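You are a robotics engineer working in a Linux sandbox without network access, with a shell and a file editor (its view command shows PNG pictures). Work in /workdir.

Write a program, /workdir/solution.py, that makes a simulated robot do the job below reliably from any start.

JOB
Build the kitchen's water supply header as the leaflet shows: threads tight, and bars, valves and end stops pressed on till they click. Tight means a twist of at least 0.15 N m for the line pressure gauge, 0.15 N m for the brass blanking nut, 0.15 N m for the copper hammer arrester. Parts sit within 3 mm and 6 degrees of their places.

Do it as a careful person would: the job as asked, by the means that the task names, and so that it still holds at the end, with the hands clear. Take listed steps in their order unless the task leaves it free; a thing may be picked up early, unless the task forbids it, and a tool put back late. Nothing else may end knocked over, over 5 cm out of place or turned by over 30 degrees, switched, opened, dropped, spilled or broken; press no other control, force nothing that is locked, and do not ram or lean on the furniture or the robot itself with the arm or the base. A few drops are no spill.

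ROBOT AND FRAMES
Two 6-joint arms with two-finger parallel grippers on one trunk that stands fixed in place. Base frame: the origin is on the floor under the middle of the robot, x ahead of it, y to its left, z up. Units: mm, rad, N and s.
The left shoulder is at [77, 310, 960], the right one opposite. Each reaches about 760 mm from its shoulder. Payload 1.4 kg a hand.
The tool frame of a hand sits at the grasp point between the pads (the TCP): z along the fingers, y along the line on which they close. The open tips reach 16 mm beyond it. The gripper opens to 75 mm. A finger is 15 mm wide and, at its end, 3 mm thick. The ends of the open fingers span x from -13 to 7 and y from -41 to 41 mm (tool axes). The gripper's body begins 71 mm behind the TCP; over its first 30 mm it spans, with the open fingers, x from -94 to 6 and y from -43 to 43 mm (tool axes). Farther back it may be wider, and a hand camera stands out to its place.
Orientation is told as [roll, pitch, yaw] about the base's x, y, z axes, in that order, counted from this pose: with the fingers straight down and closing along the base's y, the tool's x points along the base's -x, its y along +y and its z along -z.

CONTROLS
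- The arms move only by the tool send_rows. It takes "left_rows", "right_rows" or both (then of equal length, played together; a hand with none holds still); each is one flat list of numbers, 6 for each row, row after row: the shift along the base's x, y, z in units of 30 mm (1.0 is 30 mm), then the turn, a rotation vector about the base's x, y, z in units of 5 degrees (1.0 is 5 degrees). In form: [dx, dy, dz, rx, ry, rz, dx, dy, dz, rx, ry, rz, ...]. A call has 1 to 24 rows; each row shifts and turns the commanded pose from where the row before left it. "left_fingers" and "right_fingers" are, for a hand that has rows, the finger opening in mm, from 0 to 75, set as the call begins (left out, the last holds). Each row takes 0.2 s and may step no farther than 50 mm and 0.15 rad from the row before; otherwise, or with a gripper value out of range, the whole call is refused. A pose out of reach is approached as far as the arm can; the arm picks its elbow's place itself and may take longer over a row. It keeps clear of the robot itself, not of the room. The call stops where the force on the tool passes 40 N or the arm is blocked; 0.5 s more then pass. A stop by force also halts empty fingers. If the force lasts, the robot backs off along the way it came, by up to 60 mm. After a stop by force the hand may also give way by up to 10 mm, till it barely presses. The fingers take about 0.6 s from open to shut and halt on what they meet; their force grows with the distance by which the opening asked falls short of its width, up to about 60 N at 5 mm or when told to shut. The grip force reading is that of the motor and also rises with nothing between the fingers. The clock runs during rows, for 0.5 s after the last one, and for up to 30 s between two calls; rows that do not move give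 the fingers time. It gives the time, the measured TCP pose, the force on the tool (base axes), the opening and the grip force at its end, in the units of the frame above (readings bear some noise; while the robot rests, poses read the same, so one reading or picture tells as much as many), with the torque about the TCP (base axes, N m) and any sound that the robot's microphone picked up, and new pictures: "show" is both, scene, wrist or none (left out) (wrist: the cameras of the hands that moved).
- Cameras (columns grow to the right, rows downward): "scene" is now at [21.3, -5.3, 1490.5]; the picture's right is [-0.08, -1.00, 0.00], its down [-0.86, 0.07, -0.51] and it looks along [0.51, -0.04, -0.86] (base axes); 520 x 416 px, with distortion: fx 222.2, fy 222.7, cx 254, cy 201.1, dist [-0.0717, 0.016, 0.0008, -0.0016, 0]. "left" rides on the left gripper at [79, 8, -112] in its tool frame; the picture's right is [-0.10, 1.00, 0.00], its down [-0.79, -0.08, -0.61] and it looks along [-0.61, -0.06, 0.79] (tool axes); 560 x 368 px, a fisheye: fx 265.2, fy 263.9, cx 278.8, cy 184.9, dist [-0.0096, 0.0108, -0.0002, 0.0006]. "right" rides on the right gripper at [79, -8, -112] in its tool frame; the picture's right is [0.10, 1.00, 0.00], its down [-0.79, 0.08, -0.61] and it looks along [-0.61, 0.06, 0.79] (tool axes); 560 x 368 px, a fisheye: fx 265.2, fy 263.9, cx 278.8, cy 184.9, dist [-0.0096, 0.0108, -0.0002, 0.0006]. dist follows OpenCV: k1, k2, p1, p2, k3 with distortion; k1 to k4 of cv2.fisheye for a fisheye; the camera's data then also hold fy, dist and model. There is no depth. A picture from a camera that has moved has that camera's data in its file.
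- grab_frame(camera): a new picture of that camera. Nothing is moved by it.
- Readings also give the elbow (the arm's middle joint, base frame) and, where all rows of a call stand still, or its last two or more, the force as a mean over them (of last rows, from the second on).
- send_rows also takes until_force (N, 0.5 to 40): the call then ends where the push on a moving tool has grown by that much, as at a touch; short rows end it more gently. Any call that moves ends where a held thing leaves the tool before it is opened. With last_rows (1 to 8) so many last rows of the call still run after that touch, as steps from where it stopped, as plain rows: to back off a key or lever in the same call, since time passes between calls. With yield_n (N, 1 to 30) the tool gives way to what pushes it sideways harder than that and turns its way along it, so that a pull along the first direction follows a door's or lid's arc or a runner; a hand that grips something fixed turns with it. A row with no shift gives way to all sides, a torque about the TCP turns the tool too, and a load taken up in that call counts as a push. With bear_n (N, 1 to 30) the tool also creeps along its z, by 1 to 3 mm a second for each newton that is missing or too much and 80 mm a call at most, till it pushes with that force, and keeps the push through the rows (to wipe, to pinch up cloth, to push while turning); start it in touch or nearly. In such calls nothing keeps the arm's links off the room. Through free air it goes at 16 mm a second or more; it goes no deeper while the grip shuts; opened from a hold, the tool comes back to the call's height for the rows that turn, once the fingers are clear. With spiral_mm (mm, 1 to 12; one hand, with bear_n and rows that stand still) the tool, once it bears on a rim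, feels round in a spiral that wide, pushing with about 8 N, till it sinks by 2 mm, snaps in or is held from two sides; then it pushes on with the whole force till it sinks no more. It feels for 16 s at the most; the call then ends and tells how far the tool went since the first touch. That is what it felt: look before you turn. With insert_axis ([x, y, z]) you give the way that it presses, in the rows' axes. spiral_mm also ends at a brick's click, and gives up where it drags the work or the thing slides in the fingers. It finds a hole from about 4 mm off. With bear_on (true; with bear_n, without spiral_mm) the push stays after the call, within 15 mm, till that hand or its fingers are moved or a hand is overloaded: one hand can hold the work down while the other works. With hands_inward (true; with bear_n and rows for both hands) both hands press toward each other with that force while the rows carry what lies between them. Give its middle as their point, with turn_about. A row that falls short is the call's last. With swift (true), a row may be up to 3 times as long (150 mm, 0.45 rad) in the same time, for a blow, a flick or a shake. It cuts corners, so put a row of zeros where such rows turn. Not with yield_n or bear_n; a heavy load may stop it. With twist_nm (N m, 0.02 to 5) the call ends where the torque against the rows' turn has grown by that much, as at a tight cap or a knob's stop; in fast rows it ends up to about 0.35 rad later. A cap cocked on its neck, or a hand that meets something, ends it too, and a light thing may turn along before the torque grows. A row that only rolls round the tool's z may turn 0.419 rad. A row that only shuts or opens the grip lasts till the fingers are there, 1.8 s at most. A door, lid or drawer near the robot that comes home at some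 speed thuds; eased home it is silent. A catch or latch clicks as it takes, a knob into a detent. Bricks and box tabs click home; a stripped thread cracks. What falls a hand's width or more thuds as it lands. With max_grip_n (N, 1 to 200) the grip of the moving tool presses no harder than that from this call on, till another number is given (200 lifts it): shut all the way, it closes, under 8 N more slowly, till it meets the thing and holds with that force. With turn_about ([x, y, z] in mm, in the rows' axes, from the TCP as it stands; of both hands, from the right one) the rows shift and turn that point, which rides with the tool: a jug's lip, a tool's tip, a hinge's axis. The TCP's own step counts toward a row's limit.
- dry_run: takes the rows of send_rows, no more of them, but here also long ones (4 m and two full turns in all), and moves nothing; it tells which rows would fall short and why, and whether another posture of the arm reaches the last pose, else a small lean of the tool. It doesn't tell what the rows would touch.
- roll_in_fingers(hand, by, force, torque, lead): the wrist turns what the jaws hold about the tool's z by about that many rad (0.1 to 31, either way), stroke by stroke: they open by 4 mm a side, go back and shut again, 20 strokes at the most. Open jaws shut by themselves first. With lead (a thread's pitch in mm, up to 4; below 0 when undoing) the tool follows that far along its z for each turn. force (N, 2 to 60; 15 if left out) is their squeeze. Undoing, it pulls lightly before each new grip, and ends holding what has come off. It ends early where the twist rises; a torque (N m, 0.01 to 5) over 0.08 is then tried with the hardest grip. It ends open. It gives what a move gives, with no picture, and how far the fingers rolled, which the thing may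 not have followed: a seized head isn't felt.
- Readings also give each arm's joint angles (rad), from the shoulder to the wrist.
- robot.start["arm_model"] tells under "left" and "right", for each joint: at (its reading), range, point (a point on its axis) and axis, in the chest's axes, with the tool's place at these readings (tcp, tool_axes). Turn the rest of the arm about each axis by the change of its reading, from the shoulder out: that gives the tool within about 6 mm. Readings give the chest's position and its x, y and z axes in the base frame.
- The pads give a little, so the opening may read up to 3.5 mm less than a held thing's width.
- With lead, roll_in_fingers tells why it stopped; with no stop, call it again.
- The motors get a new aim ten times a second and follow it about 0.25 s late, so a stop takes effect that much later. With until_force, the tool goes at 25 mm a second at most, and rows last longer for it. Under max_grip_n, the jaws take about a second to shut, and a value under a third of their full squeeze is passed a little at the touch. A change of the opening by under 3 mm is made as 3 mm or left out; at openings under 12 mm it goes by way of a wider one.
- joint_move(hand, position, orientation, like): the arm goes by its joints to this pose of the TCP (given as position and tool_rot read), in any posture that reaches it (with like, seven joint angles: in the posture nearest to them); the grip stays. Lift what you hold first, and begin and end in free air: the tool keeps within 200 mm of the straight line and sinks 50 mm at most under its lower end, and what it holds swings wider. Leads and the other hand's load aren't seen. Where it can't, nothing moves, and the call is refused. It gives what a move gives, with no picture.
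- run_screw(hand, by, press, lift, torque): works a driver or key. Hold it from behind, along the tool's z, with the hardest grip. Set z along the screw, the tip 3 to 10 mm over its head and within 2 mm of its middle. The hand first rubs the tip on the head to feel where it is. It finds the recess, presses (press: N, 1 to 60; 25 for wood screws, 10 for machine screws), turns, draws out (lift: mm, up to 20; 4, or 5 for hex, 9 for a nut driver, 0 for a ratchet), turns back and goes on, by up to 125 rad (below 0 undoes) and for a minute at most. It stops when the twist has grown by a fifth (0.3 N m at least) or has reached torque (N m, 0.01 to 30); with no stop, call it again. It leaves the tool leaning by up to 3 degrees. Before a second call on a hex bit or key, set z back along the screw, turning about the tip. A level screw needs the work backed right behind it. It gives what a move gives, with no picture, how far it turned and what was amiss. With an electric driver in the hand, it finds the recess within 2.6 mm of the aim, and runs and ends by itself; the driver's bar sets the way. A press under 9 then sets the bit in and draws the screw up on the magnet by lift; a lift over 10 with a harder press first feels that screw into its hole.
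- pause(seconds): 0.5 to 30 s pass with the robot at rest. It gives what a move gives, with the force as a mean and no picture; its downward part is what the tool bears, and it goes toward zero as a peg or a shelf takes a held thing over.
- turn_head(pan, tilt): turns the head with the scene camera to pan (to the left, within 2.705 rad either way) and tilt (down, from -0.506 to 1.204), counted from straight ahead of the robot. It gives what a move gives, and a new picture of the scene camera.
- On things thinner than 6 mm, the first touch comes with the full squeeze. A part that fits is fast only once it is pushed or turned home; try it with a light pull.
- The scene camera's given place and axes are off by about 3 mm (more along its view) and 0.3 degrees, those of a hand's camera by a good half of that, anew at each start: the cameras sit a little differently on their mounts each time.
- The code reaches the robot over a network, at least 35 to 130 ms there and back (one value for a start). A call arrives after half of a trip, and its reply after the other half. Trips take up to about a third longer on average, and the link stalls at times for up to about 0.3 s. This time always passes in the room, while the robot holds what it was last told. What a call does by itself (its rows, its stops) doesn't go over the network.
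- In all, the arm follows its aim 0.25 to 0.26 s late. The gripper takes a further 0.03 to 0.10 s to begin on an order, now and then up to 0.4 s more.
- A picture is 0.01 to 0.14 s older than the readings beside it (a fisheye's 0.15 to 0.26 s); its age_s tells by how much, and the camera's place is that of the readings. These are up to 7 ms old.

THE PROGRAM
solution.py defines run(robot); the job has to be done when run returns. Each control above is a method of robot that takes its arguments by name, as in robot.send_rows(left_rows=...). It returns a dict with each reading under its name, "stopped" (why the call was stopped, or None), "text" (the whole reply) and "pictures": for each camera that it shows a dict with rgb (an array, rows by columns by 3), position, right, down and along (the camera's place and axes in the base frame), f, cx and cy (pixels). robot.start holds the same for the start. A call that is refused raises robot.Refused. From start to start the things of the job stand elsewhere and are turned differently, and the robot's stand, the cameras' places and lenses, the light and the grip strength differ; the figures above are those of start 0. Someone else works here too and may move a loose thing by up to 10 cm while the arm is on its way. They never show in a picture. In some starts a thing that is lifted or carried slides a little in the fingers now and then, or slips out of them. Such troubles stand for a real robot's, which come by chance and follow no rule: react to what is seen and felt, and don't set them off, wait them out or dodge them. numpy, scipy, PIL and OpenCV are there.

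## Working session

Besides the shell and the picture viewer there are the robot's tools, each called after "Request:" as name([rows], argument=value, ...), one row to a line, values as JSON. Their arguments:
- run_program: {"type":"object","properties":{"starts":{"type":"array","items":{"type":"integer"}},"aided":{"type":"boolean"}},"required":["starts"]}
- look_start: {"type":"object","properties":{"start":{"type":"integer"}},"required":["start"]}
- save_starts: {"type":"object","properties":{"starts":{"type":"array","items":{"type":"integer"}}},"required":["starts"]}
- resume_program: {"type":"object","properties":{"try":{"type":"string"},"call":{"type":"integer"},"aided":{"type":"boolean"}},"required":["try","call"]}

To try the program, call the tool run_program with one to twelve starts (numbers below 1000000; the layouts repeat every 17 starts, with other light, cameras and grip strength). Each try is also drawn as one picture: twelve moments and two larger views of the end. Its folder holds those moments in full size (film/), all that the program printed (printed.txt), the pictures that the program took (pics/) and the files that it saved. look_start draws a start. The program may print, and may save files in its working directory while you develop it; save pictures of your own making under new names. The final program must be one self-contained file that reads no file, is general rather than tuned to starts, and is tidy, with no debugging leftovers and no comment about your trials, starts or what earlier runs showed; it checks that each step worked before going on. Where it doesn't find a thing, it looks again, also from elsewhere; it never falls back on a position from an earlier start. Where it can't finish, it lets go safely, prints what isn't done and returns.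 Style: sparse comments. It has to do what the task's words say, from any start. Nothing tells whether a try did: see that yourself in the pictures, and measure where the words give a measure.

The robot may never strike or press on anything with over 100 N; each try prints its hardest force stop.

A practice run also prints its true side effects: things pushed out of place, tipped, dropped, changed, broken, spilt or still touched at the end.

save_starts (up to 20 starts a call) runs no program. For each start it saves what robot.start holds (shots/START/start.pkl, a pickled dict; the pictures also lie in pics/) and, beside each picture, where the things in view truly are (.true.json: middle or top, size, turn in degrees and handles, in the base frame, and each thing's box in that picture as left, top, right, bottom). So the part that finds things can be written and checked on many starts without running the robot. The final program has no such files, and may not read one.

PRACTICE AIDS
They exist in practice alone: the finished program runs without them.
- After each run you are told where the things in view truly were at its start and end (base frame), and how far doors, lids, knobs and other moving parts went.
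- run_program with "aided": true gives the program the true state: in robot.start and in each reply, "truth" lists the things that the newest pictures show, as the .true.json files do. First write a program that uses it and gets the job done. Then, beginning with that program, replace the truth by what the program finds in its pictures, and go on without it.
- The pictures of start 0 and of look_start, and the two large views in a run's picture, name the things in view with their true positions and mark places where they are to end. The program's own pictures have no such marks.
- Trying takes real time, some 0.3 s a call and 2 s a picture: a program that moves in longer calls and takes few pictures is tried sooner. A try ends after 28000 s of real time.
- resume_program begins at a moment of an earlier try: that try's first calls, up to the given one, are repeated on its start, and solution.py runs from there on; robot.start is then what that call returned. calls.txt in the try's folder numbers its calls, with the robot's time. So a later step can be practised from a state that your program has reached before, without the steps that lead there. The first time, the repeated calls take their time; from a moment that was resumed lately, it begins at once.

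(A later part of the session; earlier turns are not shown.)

```bash
cd /workdir; cat src/b_shapes.py src/c_world.py
```

```text
# ---------------------------------------------------------------- shapes of the things

ROW = 50
BENCH_HEIGHT = 740
PORTS = (-90, -30, 30, 90)
FITTINGS = {"red": ("valve", "valve", "nut", "arrester"), "blue": ("valve", "valve", "valve", "gauge")}
PAINTS = {
    "red": (165, 42, 38), "blue": (42, 76, 160), "green": (62, 80, 62), "wood": (175, 148, 112),
    "black": (36, 35, 36), "brass": (160, 115, 42), "copper": (150, 75, 35), "white": (205, 203, 200),
    "red bore": (70, 14, 12), "blue bore": (14, 26, 70), "grey": (130, 130, 125), "bench": (155, 122, 85),
    "brass bore": (80, 55, 22),
}
PAINT = {name: i for i, name in enumerate(PAINTS)}
METAL = np.isin(list(PAINTS), ["brass", "copper", "grey", "brass bore"])
ALONG_X = pose(R=rot(EY * np.pi / 2))
RING = np.array([rot(EZ * i * np.pi / 10)[:, 0] for i in range(20)])
CLUSTER = np.vstack([np.zeros(3), RING[::5]])


def colour_features(rgb):
    r, g, b = np.moveaxis(np.log(np.asarray(rgb, np.float32) + 14), -1, 0)
    return np.stack([r - g, b - g, 0.15 * (r + g + b)], -1)


TINTS = colour_features(list(PAINTS.values()))


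class Shape:
    """Convex solids, with points on their edges and on the axes of their round faces."""

    def __init__(self):
        self.solids, self.edges, self.barrels, self.parts, self.balls, self.marks = [], [], [], [], [], []

    def solid(self, corners, paint):
        planes = ConvexHull(corners).equations
        planes = planes[np.unique(np.round(planes, 3), axis=0, return_index=True)[1]]
        middle = (corners.min(0) + corners.max(0)) / 2
        self.solids.append((planes, PAINT[paint], middle, norm(corners - middle, axis=1).max()))
        self.parts.append(corners)

    def line(self, a, b, spacing=3.0):
        a, b = np.array(a, float), np.array(b, float)
        length = norm(b - a)
        if length > 3.5:
            count = int(np.clip(length / spacing - 0.2, 1, 24))
            self.edges += [np.r_[a + (b - a) * (i + 1) / (count + 1), unit(b - a)] for i in range(count)]

    def prism(self, outline, z0, z1, paint, inset=1.0):
        low, high = (np.c_[outline * k, np.full(len(outline), z)] for k, z in ((1, z0), (inset, z1)))
        self.solid(np.vstack([low, high]), paint)
        for i in range(len(outline)):
            self.line(high[i - 1], high[i])
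            self.line(low[i], high[i])
            if z1 - z0 > 3:
                self.line(low[i - 1], low[i])

    def box(self, x, y, z, paint):
        self.prism(np.array([[x[0], y[0]], [x[1], y[0]], [x[1], y[1]], [x[0], y[1]]], float), *z, paint)

    def hexagon(self, flats, z0, z1, paint, inset=1.0):
        a = (np.arange(6) + 0.5) * np.pi / 3
        self.prism(np.c_[np.cos(a), np.sin(a)] * flats / np.sqrt(3), z0, z1, paint, inset)

    def lathe(self, profile, paint, frame=np.eye(4), rims=None):
        self.solid(apply(frame, np.vstack([RING * r + EZ * z for z, r in profile])), paint)
        for i in range(len(profile)) if rims is None else rims:
            z, r = profile[i]
            self.edges += list(np.c_[apply(frame, RING * r + EZ * z), cross(EZ, RING) @ frame[:3, :3].T])
        for (z0, r0), (z1, r1) in zip(profile, profile[1:]):
            if r0 == r1 and z1 - z0 > 3:
                count = int(np.clip((z1 - z0) / 3 - 0.2, 1, 20))
                self.barrels += [np.r_[apply(frame, EZ * z), frame[:3, 2], r0]
                                 for z in np.linspace(z0, z1, count + 2)[1:-1]]

    def mark(self, paints, points):
        """Points at which a picture from above shows one of these paints."""
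        self.marks += [([PAINT[paint] for paint in paints.split()], point) for point in points]

    def done(self):
        self.edges, self.barrels = np.reshape(self.edges, (-1, 6)), np.reshape(self.barrels, (-1, 7))
        self.corners = np.vstack(self.parts)
        self.skin = self.edges[np.unique(np.round(self.edges[:, :3] / 6), axis=0, return_index=True)[1], :3]
        self.middle = (self.corners.min(0) + self.corners.max(0)) / 2
        self.reach = norm(self.corners - self.middle, axis=1).max()
        return self

    def outline(self, eye):
        centre, axis, radius = self.barrels[:, :3], self.barrels[:, 3:6], self.barrels[:, 6:]
        toward = eye - centre
        toward -= axis * (toward * axis).sum(1, keepdims=True)
        sine = np.minimum(radius / (norm(toward, axis=1, keepdims=True) + 1e-9), 1)
        front, side = unit(toward) * sine * radius, cross(axis, unit(toward)) * np.sqrt(1 - sine ** 2) * radius
        edges = [self.edges, np.c_[centre + front + side, axis], np.c_[centre + front - side, axis]]
        for centre, radius in self.balls:
            sine, facing = min(radius / norm(eye - centre), 1), turn_onto(EZ, eye - centre)
            rim = (RING * np.sqrt(1 - sine ** 2) + EZ * sine) * radius
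            edges.append(np.c_[centre + rim @ facing.T, cross(EZ, RING) @ facing.T])
        edges = np.vstack(edges)
        return edges[:, :3], edges[:, 3:]

    def cast(self, eye, rays):
        depth, paint = np.full(len(rays), np.inf), np.full(len(rays), -1)
        for planes, colour, middle, reach in self.solids:
            toward = middle - eye
            near = np.flatnonzero(rays @ toward > np.sqrt(max(toward @ toward - reach ** 2, 0)) - 1e-6
                                  if toward @ toward > reach ** 2 else np.ones(len(rays)))
            if len(near):
                closing = rays[near] @ planes[:, :3].T
                t = -(planes[:, :3] @ eye + planes[:, 3]) / np.where(closing == 0, 1e-12, closing)
                enter, leave = np.where(closing < 0, t, 0).max(1), np.where(closing >= 0, t, np.inf).min(1)
                hit = (enter < leave) & (enter < depth[near])
                depth[near[hit]], paint[near[hit]] = enter[hit], colour
        return depth, paint

    def distance(self, points):
        return np.min([(points @ planes[:, :3].T + planes[:, 3]).max(-1) for planes, *_ in self.solids], 0)


def board_shape():
    s = Shape()
    s.box((-104.2, 104.2), (-170.2, 170.2), (-16, 0), "wood")
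    for x, paint in ((ROW, "red"), (-ROW, "blue")):
        s.box((x - 9.8, x + 9.8), (-100, 100), (0, 0.2), paint)
        s.mark(paint, [(x, y, 0) for y in (0, -92, -45, 45, 92)])
        for end in (1, -1):
            for wall in (1, -1):
                s.box((x + wall * 14.8, x + wall * 18.9), (end * 112.6, end * 130), (0, 29.5), "black")
            s.box((x - 14.8, x + 14.8), (end * 112.6, end * 136.8), (0, 7.1), "black")
            s.box((x - 18.2, x + 18.2), (end * 136.8, end * 139.5), (0, 12.1), "black")
    return s.done()


def bar_shape(paint):
    s = Shape()
    s.box((-134.7, 134.7), (-13.4, 13.4), (0, 27.7), paint)
    s.lathe([(-156.5, 7.1), (-134.7, 7.1)], "brass", shifted(ALONG_X, EZ * 13.9))
    for x, fitting in zip(PORTS, FITTINGS[paint]):
        if fitting == "valve":
            s.lathe([(27.7, 7.8), (44.1, 7.8), (45.6, 6.3)], "copper", pose(EX * x), rims=(0, 2))
        else:
            s.lathe([(27.7, 7.5), (39.2, 7.5)], "brass", pose(EX * x))
    s.mark(paint, [(x, 0, 20) for x in (0, -120, -60, 60, 120)])
    s.mark("brass", [(-146, 0, 14)])
    return s.done()


def valve_shape(paint):
    s = Shape()
    s.lathe([(0, 13), (58, 13)], paint)
    s.lathe([(1.5, 13.1), (6, 13.1)], "brass", rims=(1,))
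    s.lathe([(52, 13.1), (56.5, 13.1)], "brass", rims=(0,))
    s.lathe([(-0.1, 7.8), (0, 7.8)], paint + " bore", rims=(0,))
    s.lathe([(58, 7.8), (58.1, 7.8)], paint + " bore", rims=(1,))
    s.lathe([(12, 3.5), (18.4, 3.5)], "brass", shifted(ALONG_X, EZ * 29), rims=())
    s.box((18.4, 25), (-3.3, 3.3), (13.8, 44.3), "black")
    s.mark(paint, [(0, y, z) for y in (0, -7, 7) for z in (29, 13, 45)])
    return s.done()


def pipe_shape(paint):
    s = Shape()
    s.lathe([(0, 7.7), (75, 7.7)], paint)
    s.lathe([(21.1, 7.8), (24.5, 7.8)], "black")
    s.lathe([(-0.1, 5.8), (0, 5.8)], paint + " bore", rims=(0,))
    s.lathe([(75, 5.8), (75.1, 5.8)], paint + " bore", rims=(1,))
    s.mark(paint, [(0, 0, z) for z in (37, 10, 52, 67)])
    return s.done()


def stop_shape():
    s = Shape()
    s.lathe([(0, 12.25), (3.9, 12.25)], "grey", rims=(0,))
    s.lathe([(3.9, 12.3), (22.8, 12.3), (26, 9.5)], "brass")
    s.lathe([(-0.1, 7.7), (0, 7.7)], "brass bore", rims=(0,))
    s.mark("brass", CLUSTER * 7 + EZ * 15)
    return s.done()


def nut_shape():
    s = Shape()
    s.hexagon(25.15, 0, 21, "brass")
    s.hexagon(25.15, 21, 22.9, "brass", inset=0.87)
    s.lathe([(-0.1, 7.7), (0, 7.7)], "brass bore", rims=(0,))
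    s.mark("brass", CLUSTER * 7 + EZ * 13)
    return s.done()


def gauge_shape():
    s = Shape()
    s.hexagon(25.1, 0, 14.1, "brass")
    s.lathe([(14.1, 6.8), (27.4, 6.8)], "brass", rims=())
    s.lathe([(27.4, 24.65), (48.1, 24.65)], "black")
    s.lathe([(48.1, 22.25), (48.3, 22.25)], "white", rims=(1,))
    s.mark("white black", CLUSTER * 14 + EZ * 40)
    s.mark("brass white", [(0, 0, 7)])
    return s.done()


def arrester_shape():
    s = Shape()
    s.hexagon(25.1, 0, 14.75, "brass")
    dome = [(91.5 + 12.33 * np.sin(a), 12.33 * np.cos(a)) for a in np.radians([0, 25, 50, 75])]
    s.lathe([(14.75, 12.33)] + dome, "copper", rims=(0,))
    s.balls.append((EZ * 91.5, 12.33))
    s.mark("copper", [(0, 0, z) for z in (52, 30, 72, 92)])
    return s.done()


def tray_shape(racked):
    s = Shape()
    s.box((-140, 140), (-90, 90), (-9.2, 0), "green")
    if racked:
        s.box((-134.8, 134.8), (51.2, 84.8), (0, 19), "wood")
    for x in np.linspace(-112, 112, 5) if racked else (-84, 0, 84):
        s.lathe([(0, 6.1), (9.4, 6.1)], "wood", pose([x, 2 if racked else -2, 0]), rims=(1,))
    s.mark("green", itertools.product((-28, -130, -84, 28, 84, 130), (30, -30, -45), [0]))
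    return s.done()


SHAPES = dict(bar=bar_shape, valve=valve_shape, pipe=pipe_shape, stop=stop_shape, nut=nut_shape,
              gauge=gauge_shape, arrester=arrester_shape)


def hand_shape(gap):
    """The hand with some room to spare, for what it hides in a picture."""
    s = Shape()
    for side in (1, -1):
        y = gap / 2
        tip = [[x, y + t, 18] for x in (8.5, -6) for t in (-0.8, 3.5)]
        root = [[x, y + t, z] for x in (10, -80) for t in (-0.8, 30) for z in (-50, -72)]
        s.solid(np.array(tip + root) * [1, side, 1], "black")
    s.solid(np.array(list(itertools.product((12, -94), (-50, 50), (-62, -160)))), "black")
    return s.done()
# ---------------------------------------------------------------- seeing

def spd_inverse(M):
    scale = 1 / np.sqrt(np.diag(M))
    scale = scale[:, None] * scale[None]
    return np.linalg.inv(M * scale) * scale


def spread(mm, degrees):
    return np.diag(np.r_[np.broadcast_to(mm, 3), np.broadcast_to(degrees, 3) * DEG] ** 2)


def sample(image, uv):
    flat = uv.reshape(-1, uv.shape[-2], 2).astype(np.float32)
    out = cv2.remap(image, flat, None, cv2.INTER_LINEAR, borderMode=cv2.BORDER_REPLICATE)
    return out.reshape(uv.shape[:-1] + (-1,))


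class Angles:
    """Six uncertain joint angles."""

    def __init__(self, value=np.zeros(6)):
        self.value = value

    def move(self, step):
        self.value = self.value + step


class Frame:
    """An uncertain pose."""

    def __init__(self, T):
        self.value = T

    def move(self, step):
        self.value = nudged(self.value, step)


class Stance:
    """An arm at rest: its readings, and how the true joints differ from them."""

    def __init__(self, arm, q, gap, slack):
        self.arm, self.q, self.gap, self.slack = arm, q, gap, slack
        self.known = None

    def carry(self, frame):
        """Pose of a frame that rides on the tool, and its slopes against each unknown."""
        q = self.q + self.arm.offsets.value + self.slack.value
        if self.known is None or (self.known[0] != q).any():
            self.known = (q, *self.arm.chain.forward(q))
        _, tool, J, _ = self.known
        base = self.arm.base.value
        tool = base @ shifted(tool, -self.arm.chain.points[0])
        T = tool @ frame.value
        J = lever(T[:3, 3] - tool[:3, 3]) @ both(base[:3, :3]) @ J
        return T, [(self.arm.offsets, J), (self.slack, J), (frame, both(tool[:3, :3])),
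                   (self.arm.base, lever(T[:3, 3] - base[:3, 3]))]

    def tool(self):
        return self.carry(Frame(np.eye(4)))[0]


class Thing:
    def __init__(self, kind, colour, shape, frame=None, holder=None):
        self.kind, self.colour, self.shape, self.frame, self.holder = kind, colour, shape, frame, holder
        self.name = f"{colour} {kind}".strip()

    @property
    def T(self):
        return self.holder.stance.carry(self.frame)[0] if self.holder else self.frame.value

    @property
    def p(self):
        return self.T[:3, 3]


class Shot:
    def __init__(self, picture, mount, arm, stances):
        self.lens, self.mount, self.arm, self.stances = Lens(picture), mount, arm, stances
        self.rgb = np.ascontiguousarray(np.asarray(picture["rgb"], np.uint8)[..., :3])
        self.blurs = {}

    def camera(self):
        if self.arm:
            return self.stances[self.arm].carry(self.mount)
        return self.mount.value, [(self.mount, np.eye(6))]

    def relative(self, frame, holder):
        """Pose of a frame as the camera sees it, and its slopes against each unknown."""
        C, camera_slopes = self.camera()
        T, slopes = self.stances[holder].carry(frame) if holder else (frame.value, [(frame, np.eye(6))])
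        turn = both(C[:3, :3].T)
        back = -turn @ lever(T[:3, 3] - C[:3, 3])
        return inverse(C) @ T, [(u, turn @ J) for u, J in slopes] + [(u, back @ J) for u, J in camera_slopes]

    def tints(self, uv, blur):
        if blur not in self.blurs:
            smooth = cv2.GaussianBlur(colour_features(self.rgb), (0, 0), blur)
            self.blurs[blur] = np.clip(smooth * 48 + 128.5, 0, 255).astype(np.uint8)
        return (sample(self.blurs[blur], uv).astype(np.float32) - 128) / 48

    def shows(self, uv, margin=4):
        size = np.array(self.rgb.shape[1::-1])
        inside = ((uv > margin) & (uv < size - 1 - margin)).all(-1)
        return inside & (norm(uv - size / 2, axis=-1) < 0.51 * size[0]) if self.lens.fisheye else inside


class Outline:
    """The edges of a thing that a shot should show, with the paints on their two sides."""

    def __init__(self, shot, thing, scenery, reach=1.5):
        self.shot, self.thing = shot, thing
        self.T, self.slopes = shot.relative(thing.frame, thing.holder)
        points, along = thing.shape.outline(inverse(self.T)[:3, 3])
        X = apply(self.T, points)
        uv = shot.lens.project(X)
        keep = shot.shows(uv) & (X[:, 2] > 5)
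        X, uv, along = X[keep], uv[keep], along[keep] @ self.T[:3, :3].T
        optics = shot.lens.slopes(X)
        along = np.einsum("nij,nj->ni", optics, along)
        normal = unit(along) @ np.array([[0, 1], [-1, 0]])
        rays = np.vstack([unit(X), shot.lens.rays(np.vstack([uv - reach * normal, uv + reach * normal]))])
        own, paint = self.cast(thing.shape, self.T, rays)
        depth, clear = own.copy(), np.ones(len(rays), bool)
        far = np.tile(norm(X, axis=1), 3)
        toward = unit(apply(self.T, thing.shape.middle))
        cone = np.arccos(np.clip(rays @ toward, -1, 1)).max(initial=0)
        for other, shape, T in scenery:
            middle = apply(T, shape.middle)
            if other is thing or (norm(middle) > shape.reach and
                                  angle_between(middle, toward) > cone + np.arcsin(shape.reach / norm(middle))):
                continue
            t, colour = self.cast(shape, T, rays)
            paint, depth = np.where(t < depth, colour, paint), np.minimum(t, depth)
            clear &= t > far - 2.5
        paint = np.where(paint < 0, PAINT["bench"], paint).reshape(3, -1)
        mine = (np.isfinite(own) & (own <= depth)).reshape(3, -1)
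        free = (own > far - 1.2).reshape(3, -1)[0] & (mine[1] | mine[2])
        telling = (paint[1] != paint[2]) | METAL[paint[1]]
        keep = free & telling & clear.reshape(3, -1).all(0) & (norm(along, axis=1) * far[:len(X)] > 0.15 * shot.lens.f[0])
        cells = np.c_[np.floor(uv / 2), np.floor(wrap(np.arctan2(*normal.T), np.pi) / 0.8)]
        first = np.flatnonzero(keep)[np.unique(cells[keep], axis=0, return_index=True)[1]]
        self.X, self.uv, self.normal, self.paints = X[first], uv[first], normal[first], paint[1:, first]
        self.outward = (mine[1] * 1.0 - mine[2])[first]
        self.contrast = TINTS[self.paints[1]] - TINTS[self.paints[0]]
        self.shiny = METAL[self.paints].any(0)
        self.optics = np.concatenate([optics[first], cross((self.X - self.T[:3, 3])[:, None], optics[first])], 2)
        self.J = np.einsum("ni,nij->nj", self.normal, self.optics)

    @staticmethod
    def cast(shape, T, rays):
        return shape.cast(inverse(T)[:3, 3], rays @ T[:3, :3])

    def agreement(self, step):
        """How well colour steps across the edges match the expected ones, from 0 to 1."""
        want, size = norm(self.contrast, axis=1) + 1e-6, norm(step, axis=-1) + 1e-6
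        along = (step * self.contrast).sum(-1) / want
        match = np.clip(2.5 * along / (want + 0.15), 0, 1) * np.clip(2 * along / size - 0.6, 0, 1)
        return np.maximum(match, np.where(self.shiny, 0.45, 0.08) * np.clip(size / 0.3, 0, 1))

    def scores(self, twists, width):
        pick = self.uv + np.einsum("nij,kj->kni", self.optics, twists)
        after, before = (self.shot.tints(pick + k * width * self.normal, 0.45 * width) for k in (1, -1))
        return self.agreement(after - before).sum(1)

    def find_edges(self, span):
        offsets = np.arange(-span - 2, span + 2.01, 0.5)
        line = self.uv + offsets[:, None, None] * self.normal
        aside = self.normal[:, ::-1] * [1, -1]
        rgb = sum(sample(self.shot.rgb, line + k * aside).astype(np.float32) for k in (-1, 0, 1)) / 3
        rgb = cv2.GaussianBlur(rgb, (1, 5), sigmaX=0, sigmaY=1.0)
        sharp, tint = norm(rgb[2:] - rgb[:-2], axis=2), colour_features(rgb)
        before, here, after = sharp[2:-4], sharp[3:-3], sharp[4:-2]
        weight = self.agreement(tint[7:-1] - tint[1:-7]) * (here > before) * (here >= after) * np.clip(here / 6, 0, 1)
        weight *= np.sqrt(here / (cv2.dilate(here, np.ones((9, 1), np.uint8)) + 1e-6))
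        place = offsets[4:-4, None] + 0.25 * (before - after) / np.minimum(before - 2 * here + after, -1e-6)
        best = np.argsort(-weight, axis=0)[:3]
        self.found, self.weight = np.take_along_axis(place, best, 0), np.take_along_axis(weight, best, 0)

    def pull(self, twist, doubt):
        """Normal equations for the thing's pose, from the edges found near the outline after this twist."""
        variance = 0.3 ** 2 + doubt
        off = self.found - self.J @ twist
        likely = self.weight * np.exp(-0.5 * off ** 2 / (variance + 0.35 ** 2))
        share = likely / (likely.sum(0) + 0.12)
        self.held = share.sum(0)
        off = (share * off).sum(0) / (self.held + 1e-9)
        w = self.held / variance
        # Blur widens a whole outline and shading shifts it; such errors don't average out along it.
        A = np.c_[self.J, 0.35 * self.outward, 0.12 * self.normal, off]
        M = A.T @ (A * w[:, None])
        M = M - M[:, 6:9] @ np.linalg.solve(M[6:9, 6:9] + np.eye(3), M[6:9])
        return M[:6, :6], M[:6, 9]


class Sighting:
    def __init__(self, outline, twist):
        self.shot, self.thing = outline.shot, outline.thing
        self.frame, self.holder = self.thing.frame, self.thing.holder
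        self.T = nudged(outline.T, twist)
        self.H, self.g = outline.pull(twist, 0)
        self.count, self.held = len(outline.uv), outline.held.sum()


def quality(sightings):
    return sum(s.held for s in sightings) / (sum(s.count for s in sightings) + 4)


class World:
    """A joint estimate of the arms' errors, the cameras' mounts and the poses of all things."""

    def __init__(self):
        self.unknowns, self.things, self.sightings = [], [], []
        self.info, self.away, self.covariance = np.zeros((0, 0)), np.zeros(0), None
        self.random = np.random.default_rng(0)

    def rows(self, unknowns):
        return np.concatenate([6 * self.unknowns.index(u) + np.arange(6) for u in unknowns])

    def add(self, unknown, noise, links=()):
        """Takes in an unknown that is a sum of linked ones and of this noise."""
        self.unknowns.append(unknown)
        self.info, self.away = np.pad(self.info, (0, 6)), np.pad(self.away, (0, 6))
        rows = self.rows([unknown] + [u for u, _ in links])
        A = np.hstack([np.eye(6)] + [-M for _, M in links])
        np.add.at(self.info, np.ix_(rows, rows), A.T @ spd_inverse(noise) @ A)
        self.away[-6:] = -A @ self.away[rows]
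        self.covariance = None
        return unknown

    def normal_equations(self):
        H, g = self.info.copy(), -self.info @ self.away
        for s in self.sightings:
            T, slopes = s.shot.relative(s.frame, s.holder)
            rows, G = self.rows([u for u, _ in slopes]), np.hstack([J for _, J in slopes])
            np.add.at(H, np.ix_(rows, rows), G.T @ s.H @ G)
            np.add.at(g, rows, G.T @ (s.g - s.H @ difference(T, s.T)))
        return H, g

    def relax(self, rounds=2):
        for _ in range(rounds):
            H, g = self.normal_equations()
            self.covariance = spd_inverse(H)
            step = self.covariance @ g
            self.away = self.away + step
            for unknown, part in zip(self.unknowns, step.reshape(-1, 6)):
                unknown.move(part)

    def doubt(self, unknowns):
        if self.covariance is None:
            self.covariance = spd_inverse(self.normal_equations()[0])
        rows = self.rows(unknowns)
        return self.covariance[np.ix_(rows, rows)]

    def settle(self, needed):
        """Folds the sightings into the estimate and forgets the unknowns that are no longer needed."""
        needed = [u for u in self.unknowns if u in needed]
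        self.covariance = self.doubt(needed)
        self.unknowns, self.sightings = needed, []
        self.info, self.away = spd_inverse(self.covariance), np.zeros(6 * len(needed))

    def scenery(self, shot, also=()):
        to_camera = inverse(shot.camera()[0])
        items = [(t, t.shape, shot.relative(t.frame, t.holder)[0]) for t in dict.fromkeys([*self.things, *also])]
        return items + [(None, stance.arm.cover(stance.gap), to_camera @ stance.tool()) for stance in shot.stances.values()]

    def outlines(self, shots, things, reach=1.5, least=5):
        found = []
        for shot in shots:
            scenery = self.scenery(shot, things)
            for thing, shape, T in scenery:
                middle = apply(T, shape.middle)
                if thing in things and (norm(middle) < 2 * shape.reach or middle[2] > 0 and shot.shows(
                        shot.lens.project(middle), -shot.lens.f[0] * shape.reach / norm(middle))):
                    outline = Outline(shot, thing, scenery, reach)
                    if len(outline.uv) >= least:
                        found.append(outline)
        return found

    @staticmethod
    def gains(outline, unknowns):
        G = np.zeros((6, len(unknowns), 6))
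        for u, J in outline.slopes:
            G[:, unknowns.index(u)] += J
        return G.reshape(6, -1)

    def match(self, shots, things, widths=(), rounds=2):
        """Fits the things' outlines to the shots, after a search at these blurs. Leaves the estimate as it was."""
        unknowns = list(dict.fromkeys(u for s in shots for t in things for u, _ in s.relative(t.frame, t.holder)[1]))
        values = [u.value for u in unknowns]
        covariance = self.doubt(unknowns)
        info, moved, sightings = spd_inverse(covariance), np.zeros(len(covariance)), []

        def advance(step):
            moved[:] += step
            for u, part in zip(unknowns, step.reshape(-1, 6)):
                u.move(part)

        for width in widths:
            outlines = self.outlines(shots, things, min(width, 2.0))
            if outlines:
                step, covariance = self.search(outlines, unknowns, covariance, info, moved, width)
                advance(step)
        for turn in range(rounds):
            outlines = self.outlines(shots, things)
            gains = [self.gains(o, unknowns) for o in outlines]
            doubts = [np.minimum(np.einsum("ni,ij,nj->n", o.J, G @ covariance @ G.T, o.J), 9 / 9 ** turn)
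                      for o, G in zip(outlines, gains)]
            for o, doubt in zip(outlines, doubts):
                o.find_edges(np.clip(np.ceil(2.5 * np.sqrt(doubt.max())), 3, 7))
            step = np.zeros(len(moved))
            for cooling in (1, 1, 0.4, 0.15, 0.05, 0, 0)[3 * (turn > 0):]:
                H, g = info.copy(), -info @ (moved + step)
                for o, G, doubt in zip(outlines, gains, doubts):
                    own_H, own_g = o.pull(G @ step, cooling * doubt)
                    H, g = H + G.T @ own_H @ G, g + G.T @ own_g
                step += spd_inverse(H) @ g
            sightings = [Sighting(o, G @ step) for o, G in zip(outlines, gains)]
            advance(step)
        for u, value in zip(unknowns, values):
            u.value = value
        return sightings

    def search(self, outlines, unknowns, covariance, info, moved, width):
        """Tries many poses within the doubt, and narrows it around the best."""
        gains = [self.gains(o, unknowns) for o in outlines]
        root = np.linalg.cholesky(covariance)
        seen = sum(root.T @ G.T @ o.J.T @ o.J @ G @ root for o, G in zip(outlines, gains))
        count = sum(len(o.uv) for o in outlines)
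        sizes, ways = np.linalg.eigh(seen / count)
        sizes, ways = np.sqrt(np.maximum(sizes, 1e-9)) / width, root @ ways
        wide = sizes > 0.25
        best, scale = np.zeros(wide.sum()), np.ones(wide.sum())
        for tries in (int(np.clip(60 * np.prod(1 + 2 * sizes[wide]), 100, 4000)), 200) if wide.any() else ():
            z = best + self.random.normal(size=(tries, len(best))) * scale * (np.arange(tries) > 0)[:, None]
            steps = z @ ways[:, wide].T
            score = sum(o.scores(steps @ G.T, width) for o, G in zip(outlines, gains)) / count
            score -= 0.004 * np.einsum("ki,ki->k", (moved + steps) @ info, moved + steps)
            best, scale = z[score.argmax()], np.minimum(1, 0.5 / sizes[wide])
        narrow = ways * np.minimum(1, 0.7 / sizes)
        return ways[:, wide] @ best, narrow @ narrow.T

    def accept(self, sightings):
        self.sightings += sightings
        self.relax()
```

```bash
cd /workdir; cat src/d_arm.py src/e_plan.py
```

```text
# ---------------------------------------------------------------- moving

class Trouble(Exception):
    pass


class Stopped(Trouble):
    """The robot ended a move early."""


def blend(A, B, count):
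    step = difference(B, A)
    return [nudged(A, step * (i + 1) / count) for i in range(count)]


def subdivide(poses, mm, degrees):
    path = []
    for A, B in zip(poses, poses[1:]):
        step = difference(B, A)
        path += blend(A, B, int(max(norm(step[:3]) / mm, norm(step[3:]) / DEG / degrees)) + 1)
    return path


def hand_points(gap, sign):
    """Points on the skin of a hand; those of the fingers come first."""
    points = []
    for z, back in ((16, -4), (10, -9), (3, -15), (-5, -23), (-15, -33), (-27, -45), (-40, -64), (-52, -84), (-68, -90)):
        for x, y in itertools.product(np.linspace(7, back, 3 if z > -20 else 4), (0, 3 + 0.25 * (16 - z))):
            points += [[x, gap / 2 + y, z], [x, -gap / 2 - y, z]]
    points += itertools.product((6, -27, -60, -94), (-45, -22, 0, 22, 45), (-71, -101))
    points += itertools.product((-5, -85), (-30, 0, 30), (-140, -180))
    points += [[x, 8 * sign, -128] for x in (15, 30, 45, 60)]
    points += [[84, 8 * sign, -118] + 18 * unit(way) for way in itertools.product((-1, 0, 1), repeat=3) if any(way)]
    return np.array(points, float)


FINGER_POINTS = 124
WEIGHTS = dict(bar=3.3, nut=0.5, gauge=0.8, arrester=1.0, valve=0.4, pipe=0.1, stop=0.3)


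class Relief:
    """How high things stand over each spot of the bench; the leaflet's stands rise behind the board."""

    CELL, CORNER, SIZE = 2.0, np.array([200.0, -780.0]), (360, 780)
    ROOMS = (0, 2, 4, 6, 10, 16, 24)

    def __init__(self, solids, board):
        x, y = np.indices(self.SIZE) * self.CELL + (self.CORNER - board[:2])[:, None, None]
        heights = (board[2] - 18 + 4 * np.maximum(x - np.where(abs(y) < 455, 112, 210), 0)).astype(np.float32)
        for corners in sorted(solids, key=lambda c: c[:, 2].max()):
            cells = np.round((corners[:, :2] - self.CORNER)[:, ::-1] / self.CELL).astype(np.int32)
            cv2.fillConvexPoly(heights, cv2.convexHull(cells), float(corners[:, 2].max()))
        discs = [cv2.getStructuringElement(cv2.MORPH_ELLIPSE, (room + 1, room + 1)) for room in self.ROOMS]
        self.layers = np.stack([cv2.dilate(heights, disc) for disc in discs], -1)

    def over(self, points):
        cells = np.clip(np.round((points[..., :2] - self.CORNER) / self.CELL), 0, np.array(self.SIZE) - 1).astype(int)
        return self.layers[cells[..., 0], cells[..., 1]]

    def clearance(self, T, points):
        """The room around points that ride on each of these poses; it only grows on the way up."""
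        X = points @ np.swapaxes(T[..., :3, :3], -1, -2) + T[..., None, :3, 3]
        return np.minimum(X[..., 2:].astype(np.float32) - self.over(X), np.float32(self.ROOMS)).max(-1).min(-1)


class Arm:
    PLAY = np.array([0.11, 0, 0, 0, 0.05, 0]) * DEG
    SAG = np.array([0, 0.045, 0.07, 0.15, 0.15, 0]) * DEG
    STIFFNESS, STRAIN = np.array([80, 80, 80, 10, 10, 10]), 17 * DEG
    FRICTION = np.array([0.13, 0.08, 0.14, 0.21, 0.21, 0.16]) * DEG
    SLACK = np.diag((np.array([0.06, 0.04, 0.04, 0.08, 0.06, 0.1]) * DEG) ** 2)

    def __init__(self, rig, side):
        start, world = rig.robot.start, rig.world
        self.rig, self.side, self.sign = rig, side, 1 if side == "left" else -1
        self.chain, self.home = Chain(start, side), tool_pose((280, self.sign * 465, 965), 0, 5 * DEG)
        self.given_mount = inverse(self.chain.start_tool) @ camera_pose(start["pictures"][side])
        self.offsets = world.add(Angles(), np.diag((np.array([1, 1, 1, 3, 2, 3]) * DEG) ** 2))
        self.base = world.add(Frame(pose(self.chain.points[0])), spread([6, 5, 3], [0.4, 0.7, 0.3]))
        self.mount = world.add(Frame(self.given_mount), spread(2, 0.2))
        self.q, self.read, self.aim = self.chain.start_q, self.chain.start_tool, self.chain.start_tool
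        self.gap, self.play, self.travel = start[side + "_finger_gap"], np.zeros(6), 0.0
        self.force, self.torque, self.unsure = np.zeros(3), np.zeros(3), 0.5
        self.last = Stance(self, self.bent(self.q), self.gap, world.add(Angles(), self.SLACK))
        self.covers, self.load, self.shut, self.lead, self.wrench = {}, None, False, np.zeros(6), np.zeros(6)

    def cover(self, gap):
        return self.covers.get(round(gap)) or self.covers.setdefault(round(gap), hand_shape(round(gap)))

    def bent(self, q):
        strain = self.chain.solve(self.aim) - q
        strain -= np.clip(strain, -0.4 * DEG, 0.4 * DEG)
        return q + self.play + self.SAG * (self.chain.gravity(q) - self.STIFFNESS * strain)

    def pass_through(self, q):
        self.play = np.clip(self.play - (q - self.q), -self.PLAY, self.PLAY)
        self.travel += abs(q - self.q).max()
        self.q = q

    def note(self, read):
        self.read = read
        self.pass_through(self.chain.solve(read))

    @property
    def stance(self):
        if self.travel > 0.002 or abs(self.gap - self.last.gap) > 1:
            kept = 0.9 * np.exp(-self.travel / 0.3)
            slack = self.rig.world.add(Angles(kept * self.last.slack.value), (1 - kept ** 2) * self.SLACK,
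                                       [(self.last.slack, kept * np.eye(6))])
            self.last, self.travel = Stance(self, self.bent(self.q), self.gap, slack), 0.0
        elif self.travel:
            self.last, self.travel = Stance(self, self.bent(self.q), self.gap, self.last.slack), 0.0
        return self.last

    @property
    def T(self):
        return self.stance.tool()

    def true_joints(self, T):
        return self.chain.solve(pose(self.chain.points[0]) @ inverse(self.base.value) @ T)

    def true_pose(self, q):
        return self.base.value @ shifted(self.chain.forward(q)[0], -self.chain.points[0])

    def ease(self, T):
        """How far, in degrees, the joints stay from their limits and the elbow from being straight."""
        q = self.true_joints(T)
        q[..., 2] = np.minimum(q[..., 2], self.chain.solve(T)[..., 2])
        low = np.maximum(self.chain.low + np.maximum(self.offsets.value, 0), [-9, -9, 0.53, -9, -9, -9])
        high = self.chain.high + np.minimum(self.offsets.value, 0)
        return (np.minimum(q - low, high - q) * [1, 1, 0.7, 1, 1, 1]).min(-1) / DEG

    def torques(self, J, T, wrench):
        """What the motors add to carry the load and to put out a force and twist at the pads."""
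        W = lever(T[:3, :3] @ PINCH).T @ (wrench * [1, 1, 1, 1000, 1000, 1000])
        if self.load:
            middle = apply(self.load.frame.value, self.load.shape.middle)
            W = W + lever(T[:3, :3] @ middle)[2] * WEIGHTS[self.load.kind]
        return np.clip(J.T @ W / 1000, -self.STRAIN * self.STIFFNESS, self.STRAIN * self.STIFFNESS)

    def orders(self, path, wrenches):
        """For each true pose: the readings there, the orders that hold it, and the width of friction's band."""
        slack = 0.9 * self.stance.slack.value
        start = previous = self.true_joints(self.T)
        play, rows = self.play, []
        for T, wrench in zip(path, wrenches):
            if self.ease(T) < -4:
                raise Trouble(f"the {self.side} arm can't reach {np.round(T[:3, 3])}")
            q = self.true_joints(T)
            gravity, motor = self.chain.gravity(q), self.torques(self.chain.forward(q)[1], T, wrench)
            play = np.clip(play - (q - previous), -self.PLAY, self.PLAY)
            read = q - self.offsets.value - self.SAG * (gravity - motor) - play - slack * np.exp(-abs(q - start).max() / 0.3)
            rows.append((read, read + motor / self.STIFFNESS, self.FRICTION + 0.04 * abs(gravity - motor) * DEG * [0, 1, 0.5, 1, 0, 0]))
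            previous = q
        return np.swapaxes(rows, 0, 1)

    def send(self, joints, rest=0, fingers=None, **options):
        """Plays these orders for the joints, one a row."""
        aims = [self.aim]
        for q in joints:
            aims += subdivide([aims[-1], self.chain.forward(q)[0]], 49, 8.5)
        steps = [difference(B, A) for A, B in zip(aims, aims[1:])] + [np.zeros(6)] * rest
        if fingers is not None:
            self.shut = fingers == 0
            options[self.side + "_fingers"] = float(np.clip(fingers, 0, 75))
        for first in range(0, len(steps), 24):
            rows = np.array(steps[first:first + 24]) / np.r_[[30] * 3, [5 * DEG] * 3]
            reply = self.rig.call("send_rows", **{self.side + "_rows": rows.ravel().tolist()}, **options)
            self.aim = aims[min(first + 24, len(aims) - 1)]
            if reply["stopped"]:
                self.aim, self.unsure, self.wrench = self.read, 5.0, np.zeros(6)
                raise Stopped(reply["stopped"])

    def play_path(self, path, wrenches=None, free=False, **options):
        """Takes the tool through these true poses, one a row. In free air, the miss corrects later orders."""
        wrenches = np.zeros((len(path), 6)) if wrenches is None else wrenches
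        reads, holds, bands = self.orders(path, wrenches)
        lead, joints = self.lead, []
        for read, before, hold, band in zip(reads, [self.q, *reads], holds, bands):
            lead = np.clip(lead + (read - before) / (0.1 * DEG), -1, 1)
            joints.append(hold + lead * band)
        self.unsure = min(self.unsure + 0.05 + abs(reads[-1] - self.q).max(), max(self.unsure, 0.7))
        for q in reads[:-1]:
            self.pass_through(q)
        self.lead, self.wrench = lead, wrenches[-1]
        self.send(joints, **options)
        if free:
            self.unsure /= 1 + self.unsure
            self.aim = self.chain.forward(self.chain.solve(self.aim) - self.unsure * (reads[-1] - self.q))[0]

    def follow(self, poses, mm=40, degrees=7, **options):
        self.play_path(subdivide([self.T, *poses], mm, degrees), **options)

    def skin(self, gap=None):
        points = hand_points(self.gap if gap is None else gap, self.sign)
        return np.vstack([points, apply(self.load.frame.value, self.load.shape.skin)]) if self.load else points

    def swing(self, A, B, relief, skin):
        """A path by the joints that passes over everything."""
        a, b = self.true_joints(A), self.true_joints(B)
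        needed = min(15, relief.clearance(np.array([A, B]), skin).min() - 2)
        middle = np.r_[(a[0] + b[0]) / 2, self.true_joints(self.home)[1:5], (a[5] + b[5]) / 2]
        for detour, rise in itertools.product(([], [middle]), np.array([0, 3, 6, 10, 15, 22, 30]) * DEG):
            corners = [a, a - rise * np.eye(6)[1], *detour, b - rise * np.eye(6)[1], b]
            path = np.array([self.true_pose(q) for p, r in zip(corners, corners[1:])
                             for q in np.linspace(p, r, int(abs(r - p).max() / DEG) + 2)[1:]])
            if relief.clearance(path, skin).min() >= needed:
                return path
        raise Trouble(f"the {self.side} arm finds no free way")

    def rise(self, T, relief, skin):
        """How far straight above this pose the tool is clear of what stands around."""
        heights = np.arange(0, 121, 6.0)
        poses = np.array([shifted(T, EZ * h) for h in heights])
        high = apply(T, skin)[:, 2].min() + heights > BENCH_HEIGHT + 60
        enough = high & (relief.clearance(poses, skin) >= 16) | (self.ease(pose(EZ * 6) @ poses) < 0) | (heights == heights[-1])
        return heights[enough.argmax()]

    def go(self, goal, relief, fingers=None):
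        """Goes straight up, swings over, and comes straight down on the goal."""
        skin = self.skin(self.gap if fingers is None else fingers)
        up, down = self.rise(self.T, relief, self.skin()), self.rise(goal, relief, skin)
        A, B = shifted(self.T, EZ * up), shifted(goal, EZ * down)
        mm, degrees = (28, 6) if self.load else (42, 7.5)
        if up:
            self.follow([A], mm=12)
        path, last = [], A
        way = self.swing(A, B, relief, skin)
        for T, following in zip(way, way[1:]):
            step = difference(following, last)
            if norm(step[:3]) > mm or norm(step[3:]) > degrees * DEG:
                path.append(last := T)
        path += [B] + ([B] + subdivide([B, goal], 12, degrees) if down else [])
        self.play_path(path, free=True, fingers=fingers, rest=1)

    def creep(self, T, mm=0.8, tries=4, point=np.zeros(3)):
        """Works against the joints' friction till a point on the tool is where this pose puts it."""
        for attempt in range(tries + 1):
            miss = (apply(T, point) - apply(self.T, point)) * [1, 1, 0.4]
            if norm(miss) < mm * (1 + 0.15 * attempt) and norm(difference(T, self.T)[3:]) < 1.2 * DEG:
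                return True
            if attempt < tries:
                self.lead = np.zeros(6)
                self.play_path([T], free=True)
        return False

    def push(self, T, wrench, rows=4, **options):
        wrenches = np.linspace(self.wrench, np.r_[wrench, 0, 0, 0][:6], rows + 1)[1:]
        self.play_path([T] * rows, wrenches, **options)

    def set_fingers(self, gap, **options):
        self.send([], 1, gap, **options)


class Rig:
    def __init__(self, robot):
        self.robot, self.world, self.clicked = robot, World(), set()
        self.arms = self.left, self.right = Arm(self, "left"), Arm(self, "right")

    def call(self, name, **arguments):
        try:
            reply = getattr(self.robot, name)(**arguments)
        except self.robot.Refused as refusal:
            raise Trouble(f"{name} was refused: {refusal}")
        if any(line.startswith("heard") and ("snap" in line or "click" in line) for line in reply["text"].splitlines()):
            self.clicked |= {arm.load for arm in self.arms}
        for arm in self.arms:
            if arm.side + "_position" in reply:
                turn = Rotation.from_euler("xyz", reply[arm.side + "_tool_rot"]).as_matrix()
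                arm.note(pose(reply[arm.side + "_position"], turn @ FINGERS_DOWN))
                arm.gap = reply[arm.side + "_finger_gap"]
                arm.force, arm.torque = (np.array(reply[arm.side + k]) for k in ("_wrist_force", "_ft_torque"))
        return reply

    def shoot(self, arm):
        picture = self.call("grab_frame", camera=arm.side)["pictures"][arm.side]
        arm.note(camera_pose(picture) @ inverse(arm.given_mount))
        return Shot(picture, arm.mount, arm, {a: a.stance for a in self.arms})

    def overview(self, pan=0.0, tilt=0.95):
        picture = self.call("turn_head", pan=pan, tilt=tilt)["pictures"]["scene"]
        mount = self.world.add(Frame(camera_pose(picture)), spread(3, 0.3))
        return Shot(picture, mount, None, {a: a.stance for a in self.arms})

    def settle(self, shots=()):
        needed = [t.frame for t in self.world.things]
        for arm in self.arms:
            needed += [arm.offsets, arm.base, arm.mount, arm.last.slack]
        for shot in shots:
            needed += [shot.mount] + [stance.slack for stance in shot.stances.values()]
        self.world.settle(needed)

    def relief(self, without=()):
        things = [t for t in self.world.things if not t.holder and t not in without]
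        return Relief([apply(t.T, part) for t in things for part in t.shape.parts], self.world.things[0].p)

    def attach(self, thing, mate, T, noise):
        """Takes a thing to lie at this pose, as surely as its mate's pose is known."""
        thing.frame = self.world.add(Frame(T), noise, [(mate.frame, lever(T[:3, 3] - mate.p))])

    def rehome(self, thing, holder, noise):
        """Lets a thing ride on a hand from now on, or stay where it is."""
        T, slopes = thing.holder.stance.carry(thing.frame) if thing.holder else (thing.T, [(thing.frame, np.eye(6))])
        frame = Frame(T)
        if holder:
            frame.value = inverse(holder.T) @ T
            back = both(holder.T[:3, :3].T)
            slopes += [(u, -J) for u, J in holder.stance.carry(frame)[1] if u is not frame]
            slopes, noise = [(u, back @ J) for u, J in slopes], back @ noise @ back.T
        if thing.holder:
            thing.holder.load = None
        thing.frame, thing.holder = self.world.add(frame, noise, slopes), holder
        if holder:
            holder.load = thing
# ---------------------------------------------------------------- choosing grasps

PINCH, SHALLOW_PINCH = np.array([-1, 0, 8.0]), np.array([1, 0, 11.5])
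YAWS = np.arange(36) * 10 * DEG
SPINS = np.array([upright(0, yaw) for yaw in YAWS])
TURNED = (np.arange(36)[:, None] + np.arange(36)) % 36
WIDTHS = dict(bar=15.4, nut=27, gauge=49.2, arrester=24.6, valve=26, pipe=15.4, stop=24.6)
HEIGHTS = dict(nut=(14, 17, 20), gauge=(39, 43), arrester=(45, 60, 75), valve=(40, 46, 52), pipe=(52, 60, 68), stop=(16, 20))
LYING_HEIGHTS = dict(nut=(11.5, 14, 17), gauge=(39, 43), arrester=(45, 60), valve=(2, 15, 29, 40, 46, 56), pipe=(20, 37, 52, 60), stop=(13, 16, 20))
THREADED = ("nut", "gauge", "arrester")


def stands(T):
    return T[2, 2] > 0.95


def end_over_end(thing, T):
    return T @ pose(EZ * 2 * thing.shape.middle[2], rot(EX * np.pi))


def span(thing, grasp):
    """How wide a thing is between the pads: across it, or from end to end."""
    return 2 * thing.shape.middle[2] if abs(grasp[2, 1]) > 0.8 else WIDTHS[thing.kind]


def pinch_points(thing, standing):
    """Where the pads may take a thing, and what speaks against each place."""
    if thing.kind == "bar":
        return [((PORTS[i], 0, 41), 0) for i in (1, 2) if FITTINGS[thing.colour][i] == "valve"]
    if standing:
        return [((0, 0, z), 0.25 * i * i) for i, z in enumerate(HEIGHTS[thing.kind])]
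    return [((0, 0, z), float(not 5 < z < 2 * thing.shape.middle[2] - 5)) for z in LYING_HEIGHTS[thing.kind]]


def over_stroke(costs, steps):
    """The worst cost on a clockwise stroke of so many yaw steps."""
    return costs[..., (np.arange(36)[:, None] - np.arange(steps + 1)) % 36].max(-1)


def best(costs):
    return np.unravel_index(costs.argmin(), costs.shape)


class Grasps:
    """The ways to hold a thing, each at all yaws around it, with a cost for each."""

    def __init__(self, thing, standing):
        tilts = np.arange(0, 76, 5) if standing else np.arange(-180, 180, 7.5)
        pinches = [(PINCH, 0)] + [(SHALLOW_PINCH, 1)] * (not standing or thing.kind in ("nut", "stop"))
        ways = [(pose(point) @ SPINS @ tool_pose(0, 0, tilt * DEG) @ pose(-pinch), cost + more)
                for point, cost in pinch_points(thing, standing) for pinch, more in pinches for tilt in tilts]
        if not standing and thing.kind in ("valve", "stop", "nut"):
            ways += [(pose(EZ * thing.shape.middle[2]) @ SPINS @ pose(-EY * pinch[2] * way, rot(EX * way * np.pi / 2) @ FINGERS_DOWN), 1 + more)
                     for way in (1, -1) for pinch, more in pinches]
        self.poses = np.array([poses for poses, _ in ways])
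        self.widths = np.array([span(thing, G) for G in self.poses[:, 0]])
        hands = {width: [hand_shape(width + spare) for spare in (5, 16)] for width in set(self.widths)}
        room = np.array([np.min([hand.distance((thing.shape.skin - G[:, None, :3, 3]) @ G[:, :3, :3]) for hand in hands[width]], (0, 2))
                         for G, width in zip(self.poses, self.widths)])
        self.base = np.where(room > 0.3, np.array([cost for _, cost in ways])[:, None], np.inf)

    def around(self, arm, T, relief):
        """What speaks against each grasp of a thing at this pose, from the reach and the room there."""
        tools = T @ self.poses
        tilt, lean = np.arccos(np.clip(-tools[..., 2, 2], -1, 1)), abs(tools[..., 2, 1])
        ease, room, able = np.zeros(tilt.shape), np.zeros(tilt.shape), (tilt < 76 * DEG) & (lean < 0.45)
        ease[able] = np.minimum(arm.ease(tools[able]), arm.ease(pose(EZ * 35) @ tools[able]) + 2)
        for width in set(self.widths):
            able = (ease > 1) & (self.widths == width)[:, None]
            room[able] = relief.clearance(tools[able], hand_points(width + 7, arm.sign))
        with np.errstate(divide="ignore"):
            return (5 / np.maximum(ease - 1, 0)) ** 2 + (4 / np.maximum(room, 0)) ** 2 + 0.2 * tilt ** 2 + 8 * lean ** 2


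class Leg:
    """One trip of a thing in one hand; it ends at the thing's place or at a rest on the way."""

    def __init__(self, cost, start, arm, grasp, end, final):
        self.cost, self.start, self.arm, self.grasp, self.end, self.final = cost, start, arm, grasp, end, final


def rests(thing, board, relief, any_way):
    """Free places on the bench where a thing can be left for a new grasp, each with a cost for every spin about its axis."""
    def free(poses, footprint):
        points = np.array([apply(T, footprint) for T in poses])
        x, y, _ = np.moveaxis(points - board.p, -1, 0)
        clear = (relief.over(points)[..., -1] < board.p[2] - 16) & (x > -228) & (abs(y) < 530)
        return list(itertools.compress(poses, clear.all(1)))

    def thinned(poses, count):
        return poses[::len(poses) // count + 1]

    if thing.kind == "bar":
        poses = [upright(board.p + [x, y, -18], yaw) for x in (-205, -170, -135, -70) for y in range(-510, 511, 60) for yaw in YAWS[::3]]
        return [(T, np.where(YAWS > 0, np.inf, 0)) for T in thinned(free(poses, thing.shape.skin), 60)]
    poses = [upright(board.p + [x, y, -18]) for x in (-150, -190) for y in range(-160, 161, 40)]
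    spots = free(poses, RING * WIDTHS[thing.kind] * 0.7)
    if not any_way:
        return [(T, np.zeros(36)) for T in spots]
    found = [(T, np.zeros(36)) for T in thinned(spots, 6)]
    if thing.kind in ("valve", "stop", "nut", "gauge") and thing.T[2, 2] < -0.7:
        found += [(end_over_end(thing, T), np.zeros(36)) for T in thinned(spots, 4)]
    on_side = pose(EZ * WIDTHS[thing.kind] / 2, rot(EY * np.pi / 2)) @ pose(-EZ * thing.shape.middle[2])
    for spot, yaw in itertools.product(thinned(free(poses, RING * thing.shape.reach), 3), YAWS[::3]):
        T = spot @ upright(0, yaw) @ on_side
        rolls = (abs((T @ SPINS)[:, 2, 0] + 0.1) > 0.2) & (thing.kind == "valve")
        found.append((T, np.where(rolls, np.inf, 1 + np.sin(yaw) ** 2)))
    return found


def first_leg(arms, thing, starts, grasps, goal, board, relief, toll):
    """The first trip on the cheapest way from one of the starts to the goal, by rests that each cost a toll."""
    def costs(T):
        return np.array([grasps.around(arm, T, relief) for arm in arms], np.float32)

    taking, stations = np.array([grasps.base + costs(T) for T in starts]), []
    spins = np.where((YAWS > 0) & (thing.kind in ("bar", "valve")), np.inf, 0)
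    ends = [(goal, over_stroke(costs(goal), 3 * (thing.kind in THREADED)), spins)]
    for count in range(5):
        onward = np.min([(table[..., TURNED[:, left < np.inf]] + left[left < np.inf]).min(-1, initial=np.inf)
                         for _, table, left in ends], 0)
        if count == 4 or (taking + onward).min() < 1 + toll * (count + 1):
            break
        stations = stations or [(T, costs(T), extra) for T, extra in rests(thing, board, relief, not stands(thing.T))]
        leaving = (grasps.base + onward).astype(np.float32)
        useful = np.isfinite(leaving).any(-1)
        ends[1:] = [(T, table, toll + extra + (table[useful][:, TURNED] + leaving[useful][:, None]).min((0, 2), initial=np.inf))
                    for T, table, extra in stations]
    start, a, n, i = best(taking + onward)
    end, spin = best(np.array([table[a, n, TURNED[i]] + left for _, table, left in ends]))
    return Leg((taking + onward).min(), starts[start], arms[a], grasps.poses[n, i], ends[end][0] @ SPINS[spin], end == 0)
```

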